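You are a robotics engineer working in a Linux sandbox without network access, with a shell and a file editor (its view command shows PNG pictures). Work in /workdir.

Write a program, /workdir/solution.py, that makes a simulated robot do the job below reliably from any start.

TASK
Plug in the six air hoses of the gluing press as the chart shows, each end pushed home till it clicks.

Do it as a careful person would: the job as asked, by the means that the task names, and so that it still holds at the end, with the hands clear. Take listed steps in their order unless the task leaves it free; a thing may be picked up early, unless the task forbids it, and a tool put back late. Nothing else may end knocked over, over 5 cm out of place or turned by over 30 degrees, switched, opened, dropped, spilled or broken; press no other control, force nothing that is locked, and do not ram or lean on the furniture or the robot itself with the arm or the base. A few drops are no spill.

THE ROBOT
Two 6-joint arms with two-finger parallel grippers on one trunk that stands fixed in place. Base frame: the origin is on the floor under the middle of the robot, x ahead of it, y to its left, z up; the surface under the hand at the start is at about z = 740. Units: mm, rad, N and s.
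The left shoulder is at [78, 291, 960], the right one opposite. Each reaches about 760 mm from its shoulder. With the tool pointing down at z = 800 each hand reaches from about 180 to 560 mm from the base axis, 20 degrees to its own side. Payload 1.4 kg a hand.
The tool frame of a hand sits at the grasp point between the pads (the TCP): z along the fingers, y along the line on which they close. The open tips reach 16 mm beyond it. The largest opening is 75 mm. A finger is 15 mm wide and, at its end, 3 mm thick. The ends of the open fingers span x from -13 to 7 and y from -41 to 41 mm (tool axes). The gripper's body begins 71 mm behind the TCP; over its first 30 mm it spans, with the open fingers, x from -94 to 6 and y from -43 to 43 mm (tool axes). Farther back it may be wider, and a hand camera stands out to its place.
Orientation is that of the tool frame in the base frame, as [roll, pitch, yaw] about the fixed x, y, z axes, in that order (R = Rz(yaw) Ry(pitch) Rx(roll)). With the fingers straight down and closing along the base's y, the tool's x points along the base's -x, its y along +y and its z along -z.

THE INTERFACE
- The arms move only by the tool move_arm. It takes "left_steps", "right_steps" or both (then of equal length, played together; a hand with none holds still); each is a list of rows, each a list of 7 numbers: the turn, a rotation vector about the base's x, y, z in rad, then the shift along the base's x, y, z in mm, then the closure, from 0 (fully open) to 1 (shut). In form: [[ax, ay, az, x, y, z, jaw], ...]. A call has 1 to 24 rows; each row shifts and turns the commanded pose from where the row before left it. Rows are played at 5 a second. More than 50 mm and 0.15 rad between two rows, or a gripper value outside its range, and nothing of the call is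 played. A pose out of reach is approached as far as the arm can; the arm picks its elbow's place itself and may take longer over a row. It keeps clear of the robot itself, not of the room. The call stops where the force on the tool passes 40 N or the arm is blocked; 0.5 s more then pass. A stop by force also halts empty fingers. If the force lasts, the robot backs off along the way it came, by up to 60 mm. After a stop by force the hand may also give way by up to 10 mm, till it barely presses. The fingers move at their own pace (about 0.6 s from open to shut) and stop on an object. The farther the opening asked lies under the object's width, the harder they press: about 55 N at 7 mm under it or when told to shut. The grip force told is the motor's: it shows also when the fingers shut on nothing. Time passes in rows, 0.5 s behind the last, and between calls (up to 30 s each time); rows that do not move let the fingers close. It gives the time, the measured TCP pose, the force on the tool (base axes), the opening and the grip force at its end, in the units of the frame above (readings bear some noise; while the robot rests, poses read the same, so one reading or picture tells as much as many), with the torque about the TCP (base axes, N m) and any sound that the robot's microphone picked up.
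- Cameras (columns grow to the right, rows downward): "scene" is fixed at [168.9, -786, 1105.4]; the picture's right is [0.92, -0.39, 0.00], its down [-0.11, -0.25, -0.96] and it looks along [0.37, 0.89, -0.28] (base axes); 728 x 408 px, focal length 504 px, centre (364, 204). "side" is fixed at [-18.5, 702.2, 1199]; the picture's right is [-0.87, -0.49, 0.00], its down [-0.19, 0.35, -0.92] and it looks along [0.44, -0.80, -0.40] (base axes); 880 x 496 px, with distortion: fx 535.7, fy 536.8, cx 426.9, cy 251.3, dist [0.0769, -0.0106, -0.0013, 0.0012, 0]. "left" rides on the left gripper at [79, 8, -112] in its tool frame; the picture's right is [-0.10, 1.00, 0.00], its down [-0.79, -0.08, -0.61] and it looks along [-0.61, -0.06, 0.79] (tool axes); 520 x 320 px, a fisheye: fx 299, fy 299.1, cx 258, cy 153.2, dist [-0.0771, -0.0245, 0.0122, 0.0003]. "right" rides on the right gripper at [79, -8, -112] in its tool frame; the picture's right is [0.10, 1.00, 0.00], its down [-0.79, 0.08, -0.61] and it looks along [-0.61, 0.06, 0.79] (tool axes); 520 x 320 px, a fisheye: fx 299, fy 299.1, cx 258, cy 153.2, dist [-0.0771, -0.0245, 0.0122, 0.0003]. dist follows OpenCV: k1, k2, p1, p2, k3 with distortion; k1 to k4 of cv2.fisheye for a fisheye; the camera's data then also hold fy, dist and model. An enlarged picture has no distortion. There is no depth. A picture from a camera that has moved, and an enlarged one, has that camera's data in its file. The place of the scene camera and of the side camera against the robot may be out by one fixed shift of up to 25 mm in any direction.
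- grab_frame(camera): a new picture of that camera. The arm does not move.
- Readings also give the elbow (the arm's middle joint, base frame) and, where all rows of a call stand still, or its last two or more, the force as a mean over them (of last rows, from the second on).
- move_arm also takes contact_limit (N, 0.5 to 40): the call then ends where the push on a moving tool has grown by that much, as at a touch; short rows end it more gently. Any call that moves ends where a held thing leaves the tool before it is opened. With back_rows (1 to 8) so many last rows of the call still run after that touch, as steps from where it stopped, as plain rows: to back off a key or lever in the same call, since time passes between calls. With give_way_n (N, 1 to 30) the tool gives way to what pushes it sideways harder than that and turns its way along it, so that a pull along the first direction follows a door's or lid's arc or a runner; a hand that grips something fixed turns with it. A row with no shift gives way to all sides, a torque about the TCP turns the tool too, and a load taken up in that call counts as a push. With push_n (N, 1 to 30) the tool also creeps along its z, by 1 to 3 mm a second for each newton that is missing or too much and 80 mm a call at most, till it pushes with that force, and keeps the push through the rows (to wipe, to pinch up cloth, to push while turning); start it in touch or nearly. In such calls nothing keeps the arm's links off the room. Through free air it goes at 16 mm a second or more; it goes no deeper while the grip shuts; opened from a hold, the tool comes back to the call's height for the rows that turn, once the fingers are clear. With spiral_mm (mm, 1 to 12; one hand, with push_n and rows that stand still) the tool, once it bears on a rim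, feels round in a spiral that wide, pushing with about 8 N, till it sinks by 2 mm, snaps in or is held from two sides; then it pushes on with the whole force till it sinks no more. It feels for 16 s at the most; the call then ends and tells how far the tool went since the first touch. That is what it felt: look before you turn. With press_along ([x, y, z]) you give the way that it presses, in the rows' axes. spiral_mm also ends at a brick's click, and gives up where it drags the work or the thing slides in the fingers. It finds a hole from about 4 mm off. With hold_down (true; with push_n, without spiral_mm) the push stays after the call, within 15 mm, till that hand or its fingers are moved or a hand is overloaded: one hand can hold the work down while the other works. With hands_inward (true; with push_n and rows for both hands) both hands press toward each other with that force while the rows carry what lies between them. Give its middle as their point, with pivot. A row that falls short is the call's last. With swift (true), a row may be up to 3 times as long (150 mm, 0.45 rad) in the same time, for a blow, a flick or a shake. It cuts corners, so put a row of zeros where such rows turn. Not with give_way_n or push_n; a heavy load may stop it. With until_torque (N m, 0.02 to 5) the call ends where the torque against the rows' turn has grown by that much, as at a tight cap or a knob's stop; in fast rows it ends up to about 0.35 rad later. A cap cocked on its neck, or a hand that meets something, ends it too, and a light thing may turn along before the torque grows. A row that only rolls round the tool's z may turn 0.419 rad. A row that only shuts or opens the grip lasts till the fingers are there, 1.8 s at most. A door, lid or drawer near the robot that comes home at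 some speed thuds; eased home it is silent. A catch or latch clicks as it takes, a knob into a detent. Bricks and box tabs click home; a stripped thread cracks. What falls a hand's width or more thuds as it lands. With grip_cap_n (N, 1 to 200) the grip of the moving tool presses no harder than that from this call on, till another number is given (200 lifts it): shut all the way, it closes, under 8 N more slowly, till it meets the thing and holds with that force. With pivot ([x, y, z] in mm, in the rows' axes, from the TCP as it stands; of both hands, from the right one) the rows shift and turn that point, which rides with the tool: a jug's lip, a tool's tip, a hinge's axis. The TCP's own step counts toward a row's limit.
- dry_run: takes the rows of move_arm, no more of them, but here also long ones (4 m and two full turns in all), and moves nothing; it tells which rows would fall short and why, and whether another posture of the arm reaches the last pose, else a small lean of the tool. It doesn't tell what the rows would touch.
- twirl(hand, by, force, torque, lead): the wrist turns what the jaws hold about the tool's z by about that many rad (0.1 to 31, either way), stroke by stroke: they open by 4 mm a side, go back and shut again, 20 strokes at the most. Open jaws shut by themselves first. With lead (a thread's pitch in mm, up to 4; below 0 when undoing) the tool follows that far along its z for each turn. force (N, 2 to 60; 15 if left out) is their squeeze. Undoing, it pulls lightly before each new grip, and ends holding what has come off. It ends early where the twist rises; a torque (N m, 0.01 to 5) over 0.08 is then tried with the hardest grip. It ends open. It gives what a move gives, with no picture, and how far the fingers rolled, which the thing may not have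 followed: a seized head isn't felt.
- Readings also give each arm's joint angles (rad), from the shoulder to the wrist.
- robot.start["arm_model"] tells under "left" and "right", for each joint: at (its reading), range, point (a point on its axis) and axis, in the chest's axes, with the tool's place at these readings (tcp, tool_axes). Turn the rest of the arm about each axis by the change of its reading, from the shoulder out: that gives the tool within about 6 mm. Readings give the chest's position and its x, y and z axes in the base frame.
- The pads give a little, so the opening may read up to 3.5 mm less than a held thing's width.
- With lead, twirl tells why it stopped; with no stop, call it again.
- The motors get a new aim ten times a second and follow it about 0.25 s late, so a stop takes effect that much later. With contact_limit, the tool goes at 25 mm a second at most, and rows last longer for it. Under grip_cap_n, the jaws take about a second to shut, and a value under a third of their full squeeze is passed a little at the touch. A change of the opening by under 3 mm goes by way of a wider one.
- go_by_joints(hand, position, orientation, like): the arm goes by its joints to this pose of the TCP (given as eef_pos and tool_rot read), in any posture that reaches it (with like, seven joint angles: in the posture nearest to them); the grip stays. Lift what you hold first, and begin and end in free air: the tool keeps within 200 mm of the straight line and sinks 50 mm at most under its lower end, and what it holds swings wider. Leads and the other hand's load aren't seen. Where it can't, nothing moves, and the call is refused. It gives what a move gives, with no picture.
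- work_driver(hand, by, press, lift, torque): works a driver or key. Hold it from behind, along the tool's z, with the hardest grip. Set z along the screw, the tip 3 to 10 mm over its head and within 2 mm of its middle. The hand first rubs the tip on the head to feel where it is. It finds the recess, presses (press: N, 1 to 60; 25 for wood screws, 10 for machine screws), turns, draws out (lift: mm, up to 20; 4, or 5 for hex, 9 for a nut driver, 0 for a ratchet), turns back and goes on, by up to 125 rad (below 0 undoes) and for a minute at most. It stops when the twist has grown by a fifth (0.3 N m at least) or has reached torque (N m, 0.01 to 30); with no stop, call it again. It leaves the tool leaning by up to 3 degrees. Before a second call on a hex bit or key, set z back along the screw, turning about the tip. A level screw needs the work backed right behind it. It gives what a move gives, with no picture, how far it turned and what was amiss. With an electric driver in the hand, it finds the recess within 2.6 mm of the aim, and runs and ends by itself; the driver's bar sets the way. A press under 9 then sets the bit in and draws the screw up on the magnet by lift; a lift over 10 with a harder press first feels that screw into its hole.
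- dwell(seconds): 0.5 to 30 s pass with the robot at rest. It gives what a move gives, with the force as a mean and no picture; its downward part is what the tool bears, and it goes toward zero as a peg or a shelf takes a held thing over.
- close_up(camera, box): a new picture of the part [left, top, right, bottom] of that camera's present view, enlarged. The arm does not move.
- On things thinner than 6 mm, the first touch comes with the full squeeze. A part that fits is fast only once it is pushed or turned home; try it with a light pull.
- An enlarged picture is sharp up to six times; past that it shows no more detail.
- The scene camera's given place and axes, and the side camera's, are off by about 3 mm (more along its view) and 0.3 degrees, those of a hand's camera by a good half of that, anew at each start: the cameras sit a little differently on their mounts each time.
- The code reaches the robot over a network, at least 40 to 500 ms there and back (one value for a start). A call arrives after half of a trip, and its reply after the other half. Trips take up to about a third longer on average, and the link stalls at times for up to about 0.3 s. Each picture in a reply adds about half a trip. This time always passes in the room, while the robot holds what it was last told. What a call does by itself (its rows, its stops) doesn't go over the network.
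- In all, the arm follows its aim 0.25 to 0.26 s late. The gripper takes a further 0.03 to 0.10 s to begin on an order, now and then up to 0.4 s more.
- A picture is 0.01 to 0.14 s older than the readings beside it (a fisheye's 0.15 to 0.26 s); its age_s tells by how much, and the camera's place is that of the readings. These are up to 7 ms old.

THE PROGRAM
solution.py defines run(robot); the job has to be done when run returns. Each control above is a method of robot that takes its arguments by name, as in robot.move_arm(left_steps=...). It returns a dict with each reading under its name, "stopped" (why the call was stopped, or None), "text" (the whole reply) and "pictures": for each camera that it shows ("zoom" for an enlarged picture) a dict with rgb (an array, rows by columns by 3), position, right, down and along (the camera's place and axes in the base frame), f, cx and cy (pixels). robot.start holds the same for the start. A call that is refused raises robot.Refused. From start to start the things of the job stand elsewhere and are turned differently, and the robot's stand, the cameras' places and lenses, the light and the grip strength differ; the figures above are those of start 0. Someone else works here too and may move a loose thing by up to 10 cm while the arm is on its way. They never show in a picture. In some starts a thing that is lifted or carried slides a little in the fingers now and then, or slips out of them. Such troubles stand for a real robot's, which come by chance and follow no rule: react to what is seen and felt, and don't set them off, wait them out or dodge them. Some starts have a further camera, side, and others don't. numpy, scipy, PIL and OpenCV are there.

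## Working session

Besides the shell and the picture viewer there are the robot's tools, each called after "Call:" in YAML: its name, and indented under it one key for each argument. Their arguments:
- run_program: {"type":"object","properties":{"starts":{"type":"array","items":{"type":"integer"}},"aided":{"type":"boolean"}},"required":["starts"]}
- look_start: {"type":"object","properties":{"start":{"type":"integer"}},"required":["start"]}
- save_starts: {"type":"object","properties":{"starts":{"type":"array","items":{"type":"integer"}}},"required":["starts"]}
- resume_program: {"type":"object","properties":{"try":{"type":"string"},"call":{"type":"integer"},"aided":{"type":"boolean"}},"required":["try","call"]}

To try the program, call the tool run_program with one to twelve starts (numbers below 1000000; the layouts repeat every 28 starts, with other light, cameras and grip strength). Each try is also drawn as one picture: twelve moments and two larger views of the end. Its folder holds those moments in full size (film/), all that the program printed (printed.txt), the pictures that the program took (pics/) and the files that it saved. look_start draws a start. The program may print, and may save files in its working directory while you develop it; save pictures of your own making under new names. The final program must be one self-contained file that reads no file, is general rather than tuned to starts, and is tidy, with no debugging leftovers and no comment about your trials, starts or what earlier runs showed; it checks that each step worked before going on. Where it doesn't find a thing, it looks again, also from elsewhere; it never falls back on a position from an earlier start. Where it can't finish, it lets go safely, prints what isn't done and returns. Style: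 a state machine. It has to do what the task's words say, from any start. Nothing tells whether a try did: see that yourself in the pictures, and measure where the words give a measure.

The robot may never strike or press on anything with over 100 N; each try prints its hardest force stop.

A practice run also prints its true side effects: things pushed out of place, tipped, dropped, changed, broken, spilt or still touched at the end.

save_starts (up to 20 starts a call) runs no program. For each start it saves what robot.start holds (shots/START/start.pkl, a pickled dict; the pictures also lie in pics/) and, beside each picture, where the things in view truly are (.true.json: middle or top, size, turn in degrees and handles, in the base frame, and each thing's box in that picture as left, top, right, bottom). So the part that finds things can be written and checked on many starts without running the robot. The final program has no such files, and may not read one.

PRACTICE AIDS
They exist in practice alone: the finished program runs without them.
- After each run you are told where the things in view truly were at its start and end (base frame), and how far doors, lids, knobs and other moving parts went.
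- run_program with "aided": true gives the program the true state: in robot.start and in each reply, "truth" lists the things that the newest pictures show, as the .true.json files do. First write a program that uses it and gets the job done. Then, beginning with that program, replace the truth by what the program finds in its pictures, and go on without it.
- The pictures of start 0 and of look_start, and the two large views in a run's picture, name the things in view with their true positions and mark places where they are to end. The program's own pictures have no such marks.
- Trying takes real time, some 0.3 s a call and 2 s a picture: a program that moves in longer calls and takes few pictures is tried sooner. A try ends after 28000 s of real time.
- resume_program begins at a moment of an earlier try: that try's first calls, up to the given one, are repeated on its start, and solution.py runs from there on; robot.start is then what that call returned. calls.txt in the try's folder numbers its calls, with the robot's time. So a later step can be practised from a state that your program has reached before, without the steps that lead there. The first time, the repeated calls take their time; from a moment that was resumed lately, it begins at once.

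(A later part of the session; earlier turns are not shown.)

View /workdir/tmp/a.png

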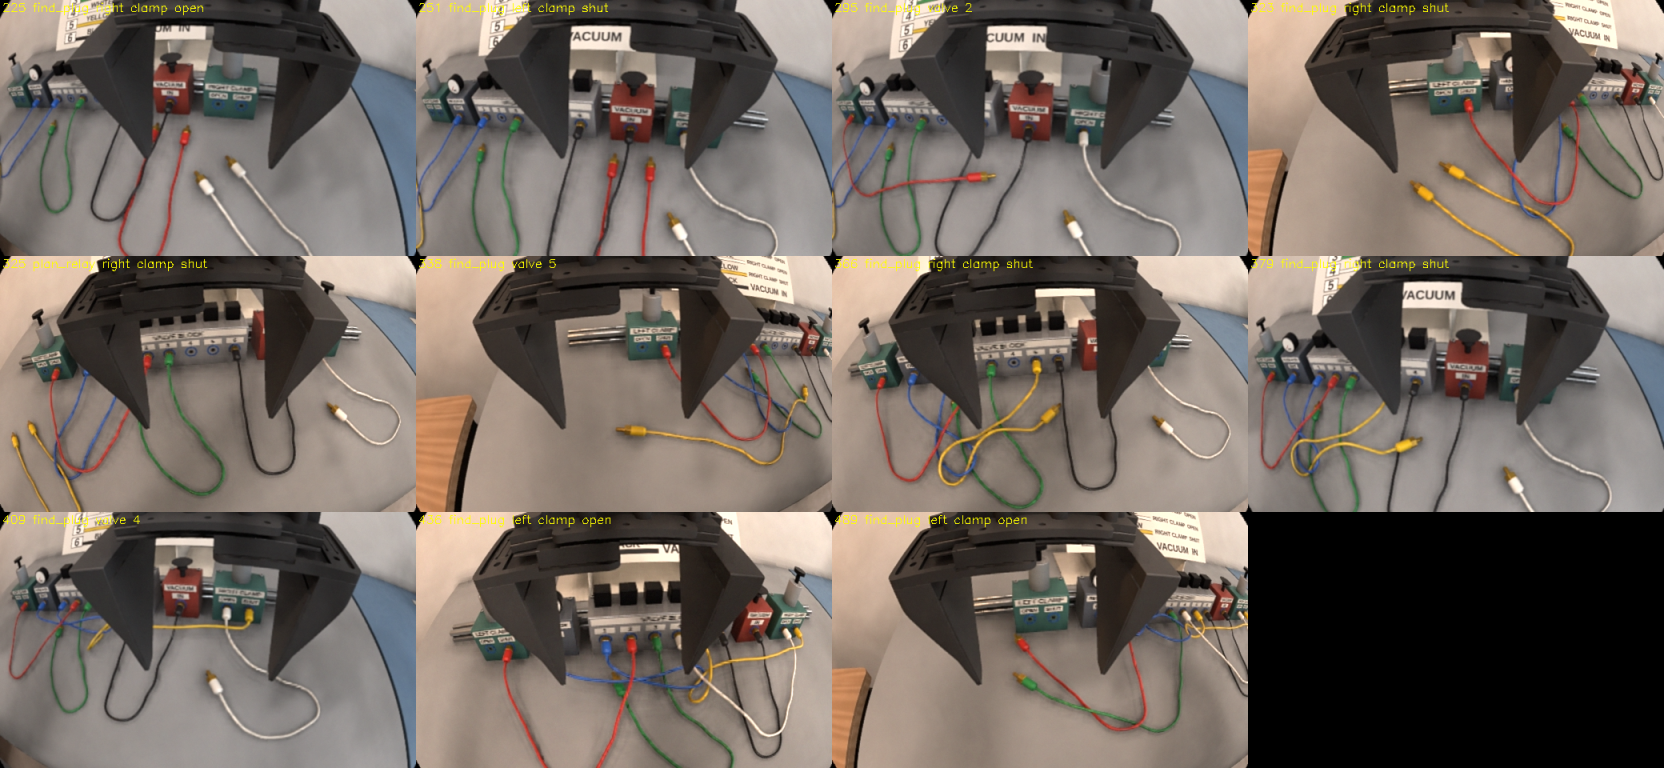

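```bash
cd /workdir && ls && cat build.sh && wc -l src/*.py && cat src/a_core.py
```

```text
__pycache__
arm.py
build.sh
calib1.py
calib2.py
core.py
dev.py
final.py
fitarm.py
fitarm2.py
kin.py
loc.py
mock.py
mont.py
pics
plug.py
recs.py
runs
seq.py
shots
solution.py
src
start0
t_col.py
t_conv.py
t_fing.py
t_held.py
t_loc.py
t_plug.py
t_reach.py
t_stiff.py
t_top.py
tmp
v_find.py
viz.py
#!/bin/bash
cd /workdir; cat src/a_core.py src/b_plug.py src/c_arm.py src/d_job.py > final.py
if [ "$1" = final ]; then cp final.py solution.py; else cat final.py src/z_dev.py > solution.py; fi
python3 -c "import final"
  252 src/a_core.py
  178 src/b_plug.py
  162 src/c_arm.py
  263 src/d_job.py
   56 src/z_dev.py
  911 total
from collections import Counter, namedtuple

import cv2
import numpy as np
from scipy.optimize import least_squares
from scipy.spatial.transform import Rotation

# The press in its own frame: x = 0 on the port face, y to the left, z = 0 on the bench.
BENCH_Z = 740.0
PORT_Z = 32.0
PORTS = {"left clamp open": 295.0, "left clamp shut": 255.0, "regulator out": 172.0,
         "valve 1": 95.0, "valve 2": 57.0, "valve 3": 19.0,
         "valve 4": -19.0, "valve 5": -57.0, "valve 6": -95.0,
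         "vacuum in": -172.0, "right clamp open": -255.0, "right clamp shut": -295.0}
PORT_Y = np.array(list(PORTS.values()))
LABELS = ([(y, 50.0, 15.1, 5.6) for y in PORT_Y]
          + [(y, 67.0, half, 6.1) for y, half in ((275, 42.1), (172, 28.1), (0, 114.1), (-172, 28.1), (-275, 42.1))])
X, Y, Z = np.eye(3)


def turn(vector):
    return Rotation.from_rotvec(vector).as_matrix()


def turn_of(matrix):
    return Rotation.from_matrix(matrix).as_rotvec()


def pose(rotation=np.eye(3), position=np.zeros(3)):
    out = np.eye(4)
    out[:3, :3], out[:3, 3] = rotation, position
    return out


def apply(frame, points):
    return np.asarray(points, float) @ frame[:3, :3].T + frame[:3, 3]


def nudge(frame, step):
    """Turns a frame about its own origin and shifts it, both in the outer axes."""
    return pose(turn(step[:3]) @ frame[:3, :3], frame[:3, 3] + step[3:])


def step_to(frame, goal):
    return np.r_[turn_of(goal[:3, :3] @ frame[:3, :3].T), goal[:3, 3] - frame[:3, 3]]


def unit(vector):
    return vector / np.maximum(np.linalg.norm(vector, axis=-1, keepdims=True), 1e-9)


def tool_axes(heading, lean):
    """The tool facing `heading`, its fingers leaning forward from straight down by `lean`."""
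    return turn(heading * Z) @ turn(-lean * Y) @ np.diag([-1.0, 1.0, -1.0])


def mean_over(layer, mask):
    return cv2.filter2D(layer, -1, (mask / mask.sum()).astype(np.float32))


inv = np.linalg.inv


class Picture:
    """A camera picture with its lens; `frame` is the camera's pose in the press frame."""

    def __init__(self, data):
        self.rgb = np.asarray(data["rgb"]).astype(np.float32)
        self.focal = np.array([data["f"], data.get("fy", data["f"])], float)
        self.centre = np.array([data["cx"], data["cy"]], float)
        self.fisheye = np.array(data["dist"], float) if data.get("model") == "fisheye" else None
        u, _, vt = np.linalg.svd(np.array([data["right"], data["down"], data["along"]], float).T)
        self.told = pose(u @ vt, data["position"])
        self.frame = self.told

    def pixels(self, points, frame=None):
        frame = self.frame if frame is None else frame
        v = (np.asarray(points, float) - frame[:3, 3]) @ frame[:3, :3]
        if self.fisheye is None:
            return v[..., :2] / np.maximum(v[..., 2:], 1e-3) * self.focal + self.centre
        r = np.maximum(np.hypot(v[..., 0], v[..., 1]), 1e-9)
        angle = np.arctan2(r, v[..., 2])
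        bent = angle * np.polyval(np.r_[self.fisheye[::-1], 1.0], np.minimum(angle, 1.2) ** 2)
        return v[..., :2] * (bent / r)[..., None] * self.focal + self.centre

    def inside(self, uv, margin=2):
        height, width = self.rgb.shape[:2]
        return ((uv >= margin) & (uv <= [width - 1 - margin, height - 1 - margin])).all(-1)

    def sample(self, layer, points, frame=None):
        """Values of an image layer at a 2-D array of 3-D points."""
        return cv2.remap(layer, self.pixels(points, frame).astype(np.float32), None, cv2.INTER_LINEAR)


class Chain:
    """The joints of one arm."""
    USED = [0, 1, 3, 4, 5, 6]
    READY = np.array([0.3, 0.6, 1.5, 0.3, 1.57, 0.0])

    def __init__(self, model, chest):
        self.rest = np.array(model["at"], float)[self.USED]
        self.limits = np.array(model["range"], float)[self.USED]
        self.points = np.array(model["point"], float)[self.USED] + chest
        self.axes = unit(np.array(model["axis"], float)[self.USED])
        u, _, vt = np.linalg.svd(np.array(model["tool_axes"], float).T)
        self.tool = pose(u @ vt, np.array(model["tcp"], float) + chest)

    def forward(self, angles):
        """The tool's pose, and how it turns and shifts with each joint."""
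        frame, axes, points = np.eye(4), [], []
        for rotation, axis, point in zip(turn(self.axes * (angles - self.rest)[:, None]), self.axes, self.points):
            axes.append(frame[:3, :3] @ axis)
            points.append(apply(frame, point))
            frame = frame @ pose(rotation, point - rotation @ point)
        frame = frame @ self.tool
        return frame, np.c_[axes, np.cross(axes, frame[:3, 3] - points)].T

    def solve(self, goal, angles):
        """Joint angles for a pose, and whether they reach it with room to spare."""
        weight = np.array([1, 1, 1, 1 / 300, 1 / 300, 1 / 300])
        low, high = self.limits[:, 0] + [.05, .05, .3, .05, .05, .05], self.limits[:, 1] - .05
        for _ in range(40):
            frame, jacobian = self.forward(angles)
            miss, jacobian = step_to(frame, goal) * weight, jacobian * weight[:, None]
            if np.linalg.norm(miss) < 1e-3:
                return angles, True
            step = jacobian.T @ np.linalg.solve(jacobian @ jacobian.T + 1e-3 * np.eye(6), miss)
            angles = np.clip(angles + step * min(1, 0.4 / np.abs(step).max()), low, high)
        return angles, False


def label_edges():
    """Points along the labels' borders, with outward normals."""
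    points, normals = [], []
    for y, z, half_width, half_height in LABELS:
        for side in (1, -1):
            for t in np.arange(3 - half_width, half_width - 2.5, 3.0):
                points.append((0, y + t, z + side * half_height))
                normals.append(side * Z)
            for t in (-3, 0, 3):
                points.append((0, y + side * half_width, z + t))
                normals.append(side * Y)
    return np.array(points), np.array(normals)


EDGE_POINTS, EDGE_NORMALS = label_edges()


def port_marks(picture):
    """Places on the port face that look like a port with its label, and how strongly."""
    ys, zs = np.arange(-380.0, 381), np.arange(-30.0, 111)
    face = picture.sample(picture.rgb, np.stack(np.broadcast_arrays(0.0, ys, zs[:, None]), -1))
    blue = np.clip((face[..., 2] - face[..., :2].max(2)) / (face.mean(2) + 10), -0.1, 0.5)
    pale = np.log(cv2.morphologyEx(face.min(2), cv2.MORPH_CLOSE, np.ones((4, 4))) + 25)
    dz, dy = np.mgrid[-28:29, -20:21]

    def contrast(layer, inner, *outer):
        return mean_over(layer, inner) - np.max([mean_over(layer, mask) for mask in outer], axis=0)

    radius = np.hypot(dy, dz)
    ring = contrast(blue, np.abs(radius - 8.7) < 1.3, radius < 5.5, np.abs(radius - 13) < 1.3)
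    across, up = np.abs(dy), np.abs(dz - 18)
    label = contrast(pale, (across <= 14) & (up <= 4), (across <= 13) & (dz >= 25) & (dz <= 27),
                     (across <= 13) & (dz >= 9) & (dz <= 11), (np.abs(dy - 18) <= 1) & (up <= 4),
                     (np.abs(dy + 18) <= 1) & (up <= 4))
    score = np.clip(ring / 0.15, 0, 1.5) + np.clip(label / 0.2, 0, 1.5)
    score = cv2.GaussianBlur(score + 0.2 * (ring + label), None, 1.0)
    rows, columns = np.nonzero((score == cv2.dilate(score, np.ones((15, 15)))) & (score > 0.45))
    order = np.argsort(-score[rows, columns])[:20]
    rows, columns = rows[order], columns[order]
    return np.c_[np.zeros(len(rows)), ys[columns], zs[rows]], score[rows, columns]


def match_ports(picture, spread):
    """The camera pose that puts the most marks on ports, near the expected pose."""
    marks, strength = port_marks(picture)
    ports = np.c_[np.zeros(12), PORT_Y, np.full(12, PORT_Z)]
    seen, expected = picture.pixels(marks), picture.pixels(ports)
    slope = np.stack([(picture.pixels(ports, nudge(picture.frame, step)) - expected) / step.sum()
                      for step in np.diag([1e-3] * 3 + [0.1] * 3)], -1)
    noise = 1.2 * np.linalg.norm(picture.pixels(ports + Z) - expected, axis=1) + 0.7
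    best = (0.0, [])
    for first in np.ndindex(min(len(marks), 8), 12):
        step, cover, pairs, total = np.zeros(6), spread, [], 0.0
        free = np.ones((len(marks), 12), bool) & picture.inside(expected, -40)
        while True:
            miss = seen[:, None] - expected - slope @ step
            width = slope @ cover @ slope.transpose(0, 2, 1) + noise[:, None, None] ** 2 * np.eye(2)
            distance = np.where(free, np.einsum("mpi,pij,mpj->mp", miss, inv(width), miss), np.inf)
            mark, port = np.unravel_index((distance - 4 * strength[:, None]).argmin(), free.shape) if pairs else first
            if distance[mark, port] > 12:
                break
            gain = cover @ slope[port].T @ inv(width[port])
            step, cover = step + gain @ miss[mark, port], cover - gain @ slope[port] @ cover
            total += 1 + strength[mark] - distance[mark, port] / 10
            pairs.append((mark, port))
            free[mark], free[:, port] = False, False
        if total > best[0]:
            best = (total, pairs)
    if not best[1]:
        return picture.frame, 0
    mark, port = np.array(best[1]).T
    prior = np.linalg.cholesky(inv(spread)).T
    fit = least_squares(lambda s: np.r_[((picture.pixels(ports[port], nudge(picture.frame, s)) - seen[mark])
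                                         / noise[port, None]).ravel(), prior @ s],
                        np.zeros(6), x_scale=[.01] * 3 + [1] * 3, loss="soft_l1")
    return nudge(picture.frame, fit.x), len(mark)


def find_label_edges(picture, frame, reach):
    """For the label border points that show: the point, its pixel, and the border's normal there."""
    along = np.cross(X, EDGE_NORMALS)
    offsets = np.arange(-reach - 1, reach + 1.01, 0.25)
    line = EDGE_POINTS[:, None] + offsets[:, None] * EDGE_NORMALS[:, None]
    pale = picture.rgb.min(2)
    profile = np.mean([picture.sample(pale, line + t * along[:, None], frame) for t in (-1, 0, 1)], axis=0)
    drop = profile[:, :-4] - profile[:, 4:]
    k, i = np.clip(drop.argmax(1), 1, drop.shape[1] - 2), np.arange(len(drop))
    before, peak, after = drop[i, k - 1], drop[i, k], drop[i, k + 1]
    shift = offsets[k + 2] + 0.125 * (before - after) / np.minimum(before - 2 * peak + after, -1e-3)
    found = EDGE_POINTS + shift[:, None] * EDGE_NORMALS
    pixel = picture.pixels(found, frame)
    tangent = unit(picture.pixels(found + along, frame) - pixel)
    normal = np.c_[tangent[:, 1], -tangent[:, 0]]
    scale = np.abs(((picture.pixels(found + EDGE_NORMALS, frame) - pixel) * normal).sum(1))
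    good = ((peak >= np.maximum(before, after)) & (peak > 0.07 * profile[i, k]) & (profile[i, k] > 55)
            & (profile.min(1) > 10) & (scale > 0.6) & picture.inside(pixel, 4))
    return EDGE_POINTS[good], pixel[good], normal[good], 0.3 + 0.1 * scale[good]


def sight_press(picture, spread):
    """The camera's pose from the press's labels: (step from the expected pose, its covariance), or None."""
    prior = np.linalg.cholesky(inv(spread)).T
    frame, matched = match_ports(picture, spread)
    if not matched:
        return None
    step = step_to(picture.frame, frame)
    for reach in (2.5, 1.5, 1.0):
        points, pixel, normal, noise = find_label_edges(picture, nudge(picture.frame, step), reach)
        if len(points) < 25:
            return None

        def misses(s):
            return ((picture.pixels(points, nudge(picture.frame, s)) - pixel) * normal).sum(1) / noise

        fit = least_squares(lambda s: np.r_[misses(s), 3 * prior @ s], step, x_scale=[.01] * 3 + [1] * 3, loss="cauchy")
        step = fit.x
    close = np.abs(misses(step)) < 1.2
    if close.sum() < 25 or close.mean() < 0.55:
        return None
    slope = np.stack([(misses(step + d) - misses(step)) / d.sum() for d in np.diag([1e-4] * 3 + [0.01] * 3)], -1)[close]
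    return step, inv(slope.T @ slope / 9 + 1e-3 * inv(spread))
```

```bash
cd /workdir && cat src/b_plug.py
```

```text
# A plug in its own frame: x along it, 0 at the nut's front. Sections from the hose to the stem's tip.
STEM, NUT, SLEEVE, CONE = 12.0, -8.0, -25.0, -29.0
RADIUS, STEM_RADIUS, NECK_RADIUS, HOSE_RADIUS = 7.0, 3.0, 3.3, 2.3
MIDDLE = -14 * X
MAP_STEP = 1.5
MAP_X, MAP_Y = np.arange(-340.0, 1, MAP_STEP), np.arange(-500.0, 501, MAP_STEP)
Fit = namedtuple("Fit", "frame score sleeve brass outline beside")


def ramp(value, low, high):
    return np.clip((value - low) / (high - low), 0, 1)


def bench_colour(picture):
    """The bench's colour in a picture: the white balance and the exposure."""
    grid = np.stack(np.broadcast_arrays(np.arange(-260.0, -15, 6), np.arange(-420.0, 421, 6)[:, None], 0.0), -1)
    seen = picture.sample(picture.rgb, grid)[picture.inside(picture.pixels(grid), 6)]
    seen = seen[seen.mean(1) > 0.7 * np.percentile(seen.mean(1), 75)]
    return np.median(seen, axis=0)


def colour_layers(rgb, bench):
    """For each hose colour and for brass, how well each pixel fits it (0 to 1)."""
    red, green, blue = np.moveaxis(np.log(rgb / bench + 0.08), -1, 0)
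    low, high = np.minimum(np.minimum(red, green), blue), np.maximum(np.maximum(red, green), blue)
    grey = ramp(high - low, 0.45, 0.25)
    golden = ramp(np.minimum(green - blue, 1.6 * (green - blue) - (red - green)), 0.15, 0.5) * ramp(red - green, -0.15, 0.0)
    layers = {"blue": ramp(np.minimum(blue - red - 0.2, 2 * (blue - green)), 0.15, 0.55),
              "red": ramp(red - green - 1.2 * np.abs(green - blue), 0.15, 0.5),
              "green": ramp(np.minimum(green - red, 1.5 * (green - blue)), 0.15, 0.5),
              "yellow": golden, "brass": golden,
              "white": ramp(low, 0.17, 0.42) * grey,
              "black": ramp(high, -0.3, -0.65) * grey}
    return {name: layer.astype(np.float32) for name, layer in layers.items()}


def in_plug(points):
    """Whether points of the plug's frame lie inside it or the start of its hose."""
    x, y, z = np.moveaxis(points, -1, 0)
    round_part = np.interp(x, [CONE - 8, CONE - .01, CONE, SLEEVE, 0, .01, STEM],
                           [HOSE_RADIUS, HOSE_RADIUS, NECK_RADIUS, RADIUS, RADIUS, STEM_RADIUS, STEM_RADIUS], 0, 0)
    flats = np.maximum(np.abs(z), 0.5 * np.abs(z) + 0.866 * np.abs(y))
    return np.where((x > NUT) & (x < 0), flats < RADIUS - 0.1, np.hypot(y, z) < round_part - 0.1)


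def plug_outline(eye):
    """What shows of a plug from `eye` (in its frame): edge points, their directions, and surface and halo points."""
    def ring(x, radius, angles):
        return np.stack(np.broadcast_arrays(x, radius * np.cos(angles), radius * np.sin(angles)), -1).reshape(-1, 3)

    def shows(points, start=0.25):
        steps = np.arange(start, 45, 0.5)[:, None, None]
        return ~in_plug(points + steps * unit(eye - points)).any(0)

    edges, ways = [], []
    around = np.linspace(0, 2 * np.pi, 36, endpoint=False)
    for x, radius, angles in ((SLEEVE, RADIUS, around), (NUT, RADIUS, around), (STEM, STEM_RADIUS, around[::3])):
        edges.append(ring(x, radius, angles))
        ways.append(ring(0, 1, angles + np.pi / 2))
    facing = np.arctan2(eye[2], eye[1])
    for radius, xs in ((RADIUS, np.arange(SLEEVE + 1, NUT, 1.5)), (STEM_RADIUS, np.arange(1, STEM, 1.5))):
        limb = np.arccos(min(radius / np.hypot(eye[1], eye[2]), 1))
        edges.append(ring(xs[:, None], radius, facing + np.array([limb, -limb])))
        ways.append(np.tile(X, (len(edges[-1]), 1)))
    corners = ring(0, RADIUS / 0.866, np.arange(7) * np.pi / 3)
    for a, b in zip(corners[:-1], corners[1:]):
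        edges.append(a + np.linspace(0.1, 0.9, 6)[:, None] * (b - a))
        ways.append(np.tile(unit(b - a), (6, 1)))
        edges.append(a + np.linspace(NUT + 1, -1, 3)[:, None] * X)
        ways.append(np.tile(X, (3, 1)))
    edges, ways = np.concatenate(edges), np.concatenate(ways)
    sleeve = np.r_[ring(np.arange(SLEEVE + 1, NUT, 2.0)[:, None], RADIUS, around[::2]),
                   ring(CONE + 1.5, 4.8, around[::2]), ring(CONE + 3, 6.2, around[::2])]
    flats = np.concatenate([corners[:-1] + t * np.diff(corners, axis=0) for t in (0.25, 0.5, 0.75)])
    brass = np.r_[(flats + np.arange(NUT + 1, 0, 1.5)[:, None, None] * X).reshape(-1, 3),
                  ring(np.arange(2, STEM, 2.0)[:, None], STEM_RADIUS, around[::4])]
    halo = np.r_[ring(np.arange(SLEEVE - 1, 2, 3.0)[:, None], RADIUS + 2.5, around[::2]),
                 ring(np.arange(4, STEM + 3, 2.0)[:, None], STEM_RADIUS + 2.5, around[::3]),
                 ring(np.arange(STEM + 3, STEM + 9, 1.5)[:, None], 0.5, around[::9]), ring(CONE - 3, 6.0, around[::2])]
    visible = shows(edges)
    return (edges[visible], ways[visible], sleeve[shows(sleeve)], brass[shows(brass)], halo[shows(halo, -45)])


def fit_plug(picture, colour, frame, spread, rounds=(1.2, 0.8, 0.8, 0.5, 0.5, 0.35, 0.35)):
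    """Fits the plug's model to a picture, near `frame`. `spread` is the expected error of turn and shift
    in the plug's axes. """
    random = np.random.default_rng(0)
    centre = picture.pixels(frame[:3, 3])
    scale = picture.focal[0] / np.linalg.norm(frame[:3, 3] - picture.frame[:3, 3])
    corner = np.maximum(centre - 55 * scale, 0).astype(int)
    window = np.s_[corner[1]:int(centre[1] + 55 * scale), corner[0]:int(centre[0] + 55 * scale)]
    shade = np.log(picture.rgb[window] + 20)
    paint = np.dstack([picture.layers[colour][window], picture.layers["brass"][window]])
    spread = np.asarray(spread, float)
    mean, root = np.zeros(6), np.eye(6)
    middle = pose(position=MIDDLE)

    def frames_of(draws):
        steps = draws * spread
        frames = np.tile(np.eye(4), (len(steps), 1, 1))
        frames[:, :3, :3], frames[:, :3, 3] = turn(steps[:, :3]), steps[:, 3:]
        return frame @ middle @ frames @ inv(middle)

    for blur in rounds:
        best = frames_of(mean[None])[0]
        edges, ways, sleeve, brass, halo = plug_outline(apply(inv(best), picture.frame[:3, 3]))
        sigma = max(blur * scale, 0.6)
        soft, soft_paint = cv2.GaussianBlur(shade, None, sigma), cv2.GaussianBlur(paint, None, sigma)
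        dx, dy = (cv2.Sobel(soft, -1, *order, scale=sigma / 8) for order in ((1, 0), (0, 1)))
        tensor = np.dstack([(dx * dx).sum(2), (dx * dy).sum(2), (dy * dy).sum(2)])
        way = picture.pixels(apply(best, edges + ways)) - picture.pixels(apply(best, edges))
        length = np.linalg.norm(way, axis=1)
        a, b = unit(way).T
        draws = mean + np.r_[np.zeros((1, 6)), random.standard_normal((300, 6))] @ root.T
        frames = frames_of(draws)

        def read(layer, points):
            placed = points @ frames[:, :3, :3].transpose(0, 2, 1) + frames[:, None, :3, 3]
            return cv2.remap(layer, (picture.pixels(placed) - corner).astype(np.float32), None, cv2.INTER_LINEAR)

        across = np.sqrt(np.maximum((read(tensor, edges) * np.c_[b * b, -2 * a * b, a * a]).sum(2), 0))
        outline = (across / (across + 0.15)) @ length / length.sum()
        on_sleeve, on_brass = read(soft_paint, sleeve)[..., 0].mean(1), read(soft_paint, brass)[..., 1].mean(1)
        beside = read(soft_paint, halo).max(2).mean(1)
        score = 2 * outline + 0.5 * (on_sleeve + on_brass - beside) - 0.004 * (draws ** 2).sum(1)
        elite = draws[np.argsort(-score)[:24]]
        mean, root = elite[:12].mean(0), np.linalg.cholesky(1.5 * np.cov(elite.T) + 1e-4 * np.eye(6))
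    top = score.argmax()
    return Fit(frames_of(mean[None])[0], score[top], on_sleeve[top], on_brass[top], outline[top], beside[top])


def lying(x, y, heading):
    return pose(turn(heading * Z), [x, y, RADIUS])


def heading_of(frame):
    """Which way a plug or a tool faces, seen from above."""
    return np.arctan2(-frame[0, 1], frame[1, 1])


def top_view(picture, layer, height):
    """A layer of a picture as a map of the bench; what the fingers hide counts as empty."""
    return picture.sample(layer * picture.free, np.stack(np.broadcast_arrays(MAP_X, MAP_Y[:, None], height), -1))


def find_plugs(picture, colour):
    """The frames of the plugs of one colour that lie on the bench, best first."""
    paint, brass = (top_view(picture, picture.layers[name], 12.0) for name in (colour, "brass"))
    dy, dx = np.mgrid[-16:17, -16:17] * MAP_STEP
    headings = np.linspace(-np.pi, np.pi, 24, endpoint=False)
    scores = []
    for heading in headings:
        along = dx * np.cos(heading) + dy * np.sin(heading) - 10
        aside = np.abs(dy * np.cos(heading) - dx * np.sin(heading))
        scores.append(np.minimum(mean_over(paint, (along > SLEEVE + 1) & (along < NUT - 1) & (aside < 4.5)),
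                                 mean_over(brass, (along > NUT + 1) & (along < -1) & (aside < 4.5)))
                      + 0.2 * mean_over(brass, (along > 0) & (along < 8) & (aside < 2))
                      - 0.3 * mean_over(np.maximum(paint, brass), (along > SLEEVE) & (along < 8) & (np.abs(aside - 12) < 2)))
    best = np.max(scores, axis=0)
    rows, columns = np.nonzero((best == cv2.dilate(best, np.ones((11, 11)))) & (best > 0.35))
    fits = []
    for k in np.argsort(-best[rows, columns])[:5]:
        row, column = rows[k], columns[k]
        heading = headings[np.argmax([score[row, column] for score in scores])]
        for flip in (0, np.pi) if colour == "yellow" else (0,):
            frame = lying(MAP_X[column], MAP_Y[row], heading) @ pose(position=-4 * X) @ pose(turn(flip * Z)) @ pose(position=14 * X)
            fits.append(fit_plug(picture, colour, frame, [0, 0, 0.25, 3.5, 2.5, 0]))
    found = []
    for fit in sorted(fits, key=lambda fit: -fit.score):
        whole = picture.sample(picture.free, apply(fit.frame, [[[CONE, 0, 0], [NUT, 0, 0], [STEM / 2, 0, 0]]])).min() > 0.5
        if whole and fit.sleeve > 0.35 and fit.brass > 0.3 and all(apart(fit.frame, other) > 12 for other in found):
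            found.append(fit.frame)
    return found


def apart(plug, other):
    return np.linalg.norm(apply(plug, MIDDLE) - apply(other, MIDDLE))
```

```bash
cd /workdir && cat src/c_arm.py
```

```text
class Survey:
    """A Kalman filter for the press's place and for the errors of the arms' joint readings."""
    SLOTS = {"left": slice(3, 9), "right": slice(9, 15)}
    WOBBLE = np.diag([.005, .007, .005, 1.2, 1.2, 1.2]) ** 2

    def __init__(self):
        droop = [0, .003, .006, .024, 0, 0]
        self.mean = np.r_[532.0, -5.0, 0.0, droop, droop]
        self.cover = np.diag(np.r_[20, 22, .03, 2 * [.015, .01, .012, .025, .03, .045]]) ** 2

    def press(self, mean=None):
        mean = self.mean if mean is None else mean
        return pose(turn(mean[2] * Z), [mean[0], mean[1], BENCH_Z])

    def tool(self, hand, mean=None):
        mean = self.mean if mean is None else mean
        return inv(self.press(mean)) @ hand.chain.forward(hand.angles + mean[self.SLOTS[hand.name]])[0] @ hand.slack

    def locate(self, hand, picture):
        """Gives the picture its true camera pose and learns from it; False if the press doesn't show."""
        def camera(mean):
            return self.tool(hand, mean) @ hand.mount

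        picture.frame = camera(self.mean)
        slope = np.stack([step_to(picture.frame, camera(self.mean + d)) / 1e-4 for d in 1e-4 * np.eye(15)], -1)
        spread = slope @ self.cover @ slope.T + self.WOBBLE
        sighting = sight_press(picture, 2 * spread)
        if sighting is None:
            return False
        step, noise = sighting
        about_labels = np.r_[Y, np.cross(Y, picture.frame[:3, 3] - [0, 0, 52])]
        weight = inv(spread + noise + 0.015 ** 2 * np.outer(about_labels, about_labels))
        gain = self.cover @ slope.T @ weight
        self.mean, self.cover = self.mean + gain @ step, self.cover - gain @ slope @ self.cover
        picture.frame = nudge(picture.frame, spread @ weight @ step)
        return True


# One finger in the tool frame, from its gripping face outwards, and the bulk of the hand behind the fingers.
FINGER = np.array([(6, 0, 16), (6, 3, 16), (-8, 0, 13), (-8, 4, 13), (-42, 0, -19), (-42, 8, -19), (-67, 0, -35),
                   (-67, 8, -35), (-94, 0, -42), (-94, 8, -42), (6, 0, -65), (6, 29, -60)], float)
BULK = np.array([(x, y, z) for x, z in ((-94, -71), (6, -71), (95, -100)) for y in (-43, 43)], float)
WIDE, NARROW, SHUT = 75.0, 26.0, 0.0


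def finger_points(gap):
    return [(FINGER + gap / 2 * Y) * [1, side, 1] for side in (1, -1)]


def clears_press(tool):
    """Whether the hand, a little open, is clear of the press at this pose."""
    x, _, z = apply(tool, np.concatenate([*finger_points(NARROW), BULK])).T
    return bool(np.all(x < np.where(z < 84, -4, 18)))


class Hand:
    """One arm with its gripper and camera. Poses are true ones, in the press frame."""

    def __init__(self, robot, name, survey):
        self.robot, self.name, self.survey = robot, name, survey
        self.side = 1 if name == "left" else -1
        self.chain = Chain(robot.start["arm_model"][name], np.array(robot.start["chest position"], float))
        self.jaw, self.offset = 0.0, np.eye(4)
        self.take(robot.start)
        self.view = Picture(robot.start["pictures"][name])
        self.mount = inv(self.told) @ self.view.told

    def take(self, reply):
        def reading(key):
            return np.array(reply[f"{self.name}_{key}"], float)

        self.told = pose(Rotation.from_euler("xyz", reading("tool_rot")).as_matrix(), reading("eef_pos"))
        self.angles = reading("joint angles")[Chain.USED]
        self.slack = inv(self.chain.forward(self.angles)[0]) @ self.told
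        self.gap, self.force = float(reading("finger_gap")), reading("wrist_force")
        self.stopped, self.heard = reply.get("stopped"), str(reply.get("heard", ""))

    @property
    def tool(self):
        return self.survey.tool(self) @ self.offset

    def can_reach(self, goal):
        return clears_press(goal) and self.chain.solve(self.survey.press() @ goal, Chain.READY)[1]

    def reading_for(self, goal):
        """What the tool's pose will read when it is truly at the goal."""
        errors = self.survey.mean[Survey.SLOTS[self.name]]
        goal = self.survey.press() @ goal @ inv(self.slack @ self.offset)
        angles, _ = self.chain.solve(goal, self.angles + errors)
        return self.chain.forward(angles - errors)[0] @ inv(self.chain.forward(angles)[0]) @ goal @ self.slack

    def play(self, steps, **options):
        """Plays steps of turn and shift (base axes); False if they were cut short."""
        rows = [[*map(float, step), self.jaw] for step in steps]
        for first in range(0, len(rows), 24):
            self.take(self.robot.move_arm(**{self.name + "_steps": rows[first:first + 24]}, **options))
            if self.stopped:
                return False
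        return True

    def go(self, *goals, pace=35.0):
        steps, at = [], self.told
        for goal in map(self.reading_for, goals):
            step, at = step_to(at, goal), goal
            count = int(max(np.linalg.norm(step[:3]) / 0.13, np.linalg.norm(step[3:]) / pace)) + 1
            steps += [step / count] * count
        return self.play(steps)

    def settle(self, goal, tolerance, point=np.zeros(3)):
        """Goes to a near pose, till a point of the tool is there within a tolerance for each of the goal's axes."""
        for _ in range(4):
            self.go(goal)
            if np.all(np.abs(apply(self.tool, point) - apply(goal, point)) < tolerance):
                break

    def travel(self, goal, height, pace=35.0):
        """Goes up to a height, across, and down to the goal; the hand turns by way of facing forward."""
        ends = [pose(frame[:3, :3], np.r_[frame[:2, 3], max(frame[2, 3], height)]) for frame in (self.tool, goal)]
        turned = heading_of(ends[1]) - heading_of(ends[0])
        halfway = pose(turn(turned / 2 * Z) @ ends[0][:3, :3], (ends[0][:3, 3] + ends[1][:3, 3]) / 2)
        return self.go(ends[0], *([halfway] if abs(turned) > 2 else []), ends[1], goal, pace=pace)

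    def touch_down(self):
        """Lowers the fingertips till they meet something."""
        self.play([np.r_[0, 0, 0, 0, 0, -2.0]] * int(self.tool[2, 3] / 2 - 3), contact_limit=4)

    def set_gap(self, gap):
        """The opening that the fingers take with the next move."""
        self.jaw = 1 - gap / WIDE

    def grip(self, gap):
        self.set_gap(gap)
        self.play([np.zeros(6)])

    def look(self):
        picture = Picture(self.robot.grab_frame(camera=self.name)["pictures"][self.name])
        picture.sighted = self.survey.locate(self, picture)
        if picture.sighted:
            self.offset = inv(self.survey.tool(self)) @ picture.frame @ inv(self.mount)
        picture.bench = bench_colour(picture)
        self.view = self.prepare(picture, picture.bench)
        return picture

    def zoom(self, point, half):
        """An enlarged picture of the last view, reaching `half` mm round a point."""
        size = np.array(self.view.rgb.shape[1::-1])
        half = min(half * self.view.focal[0] / np.linalg.norm(point - self.view.frame[:3, 3]), size[1] / 2)
        centre = np.clip(self.view.pixels(point), half, size - half)
        reply = self.robot.close_up(camera=self.name, box=[int(v) for v in np.r_[centre - half, centre + half]])
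        return self.prepare(Picture(reply["pictures"]["zoom"]), self.view.bench)

    def prepare(self, picture, bench):
        """Gives a picture its camera's pose, its colour layers, and a mask of what the fingers leave free."""
        picture.frame = self.tool @ self.mount
        picture.layers = colour_layers(picture.rgb, bench)
        picture.free = np.ones(picture.rgb.shape[:2], np.float32)
        for finger in finger_points(self.gap):
            outline = cv2.convexHull(picture.pixels(finger, self.mount).astype(np.int32))
            cv2.fillConvexPoly(picture.free, outline, 0)
        return picture
```

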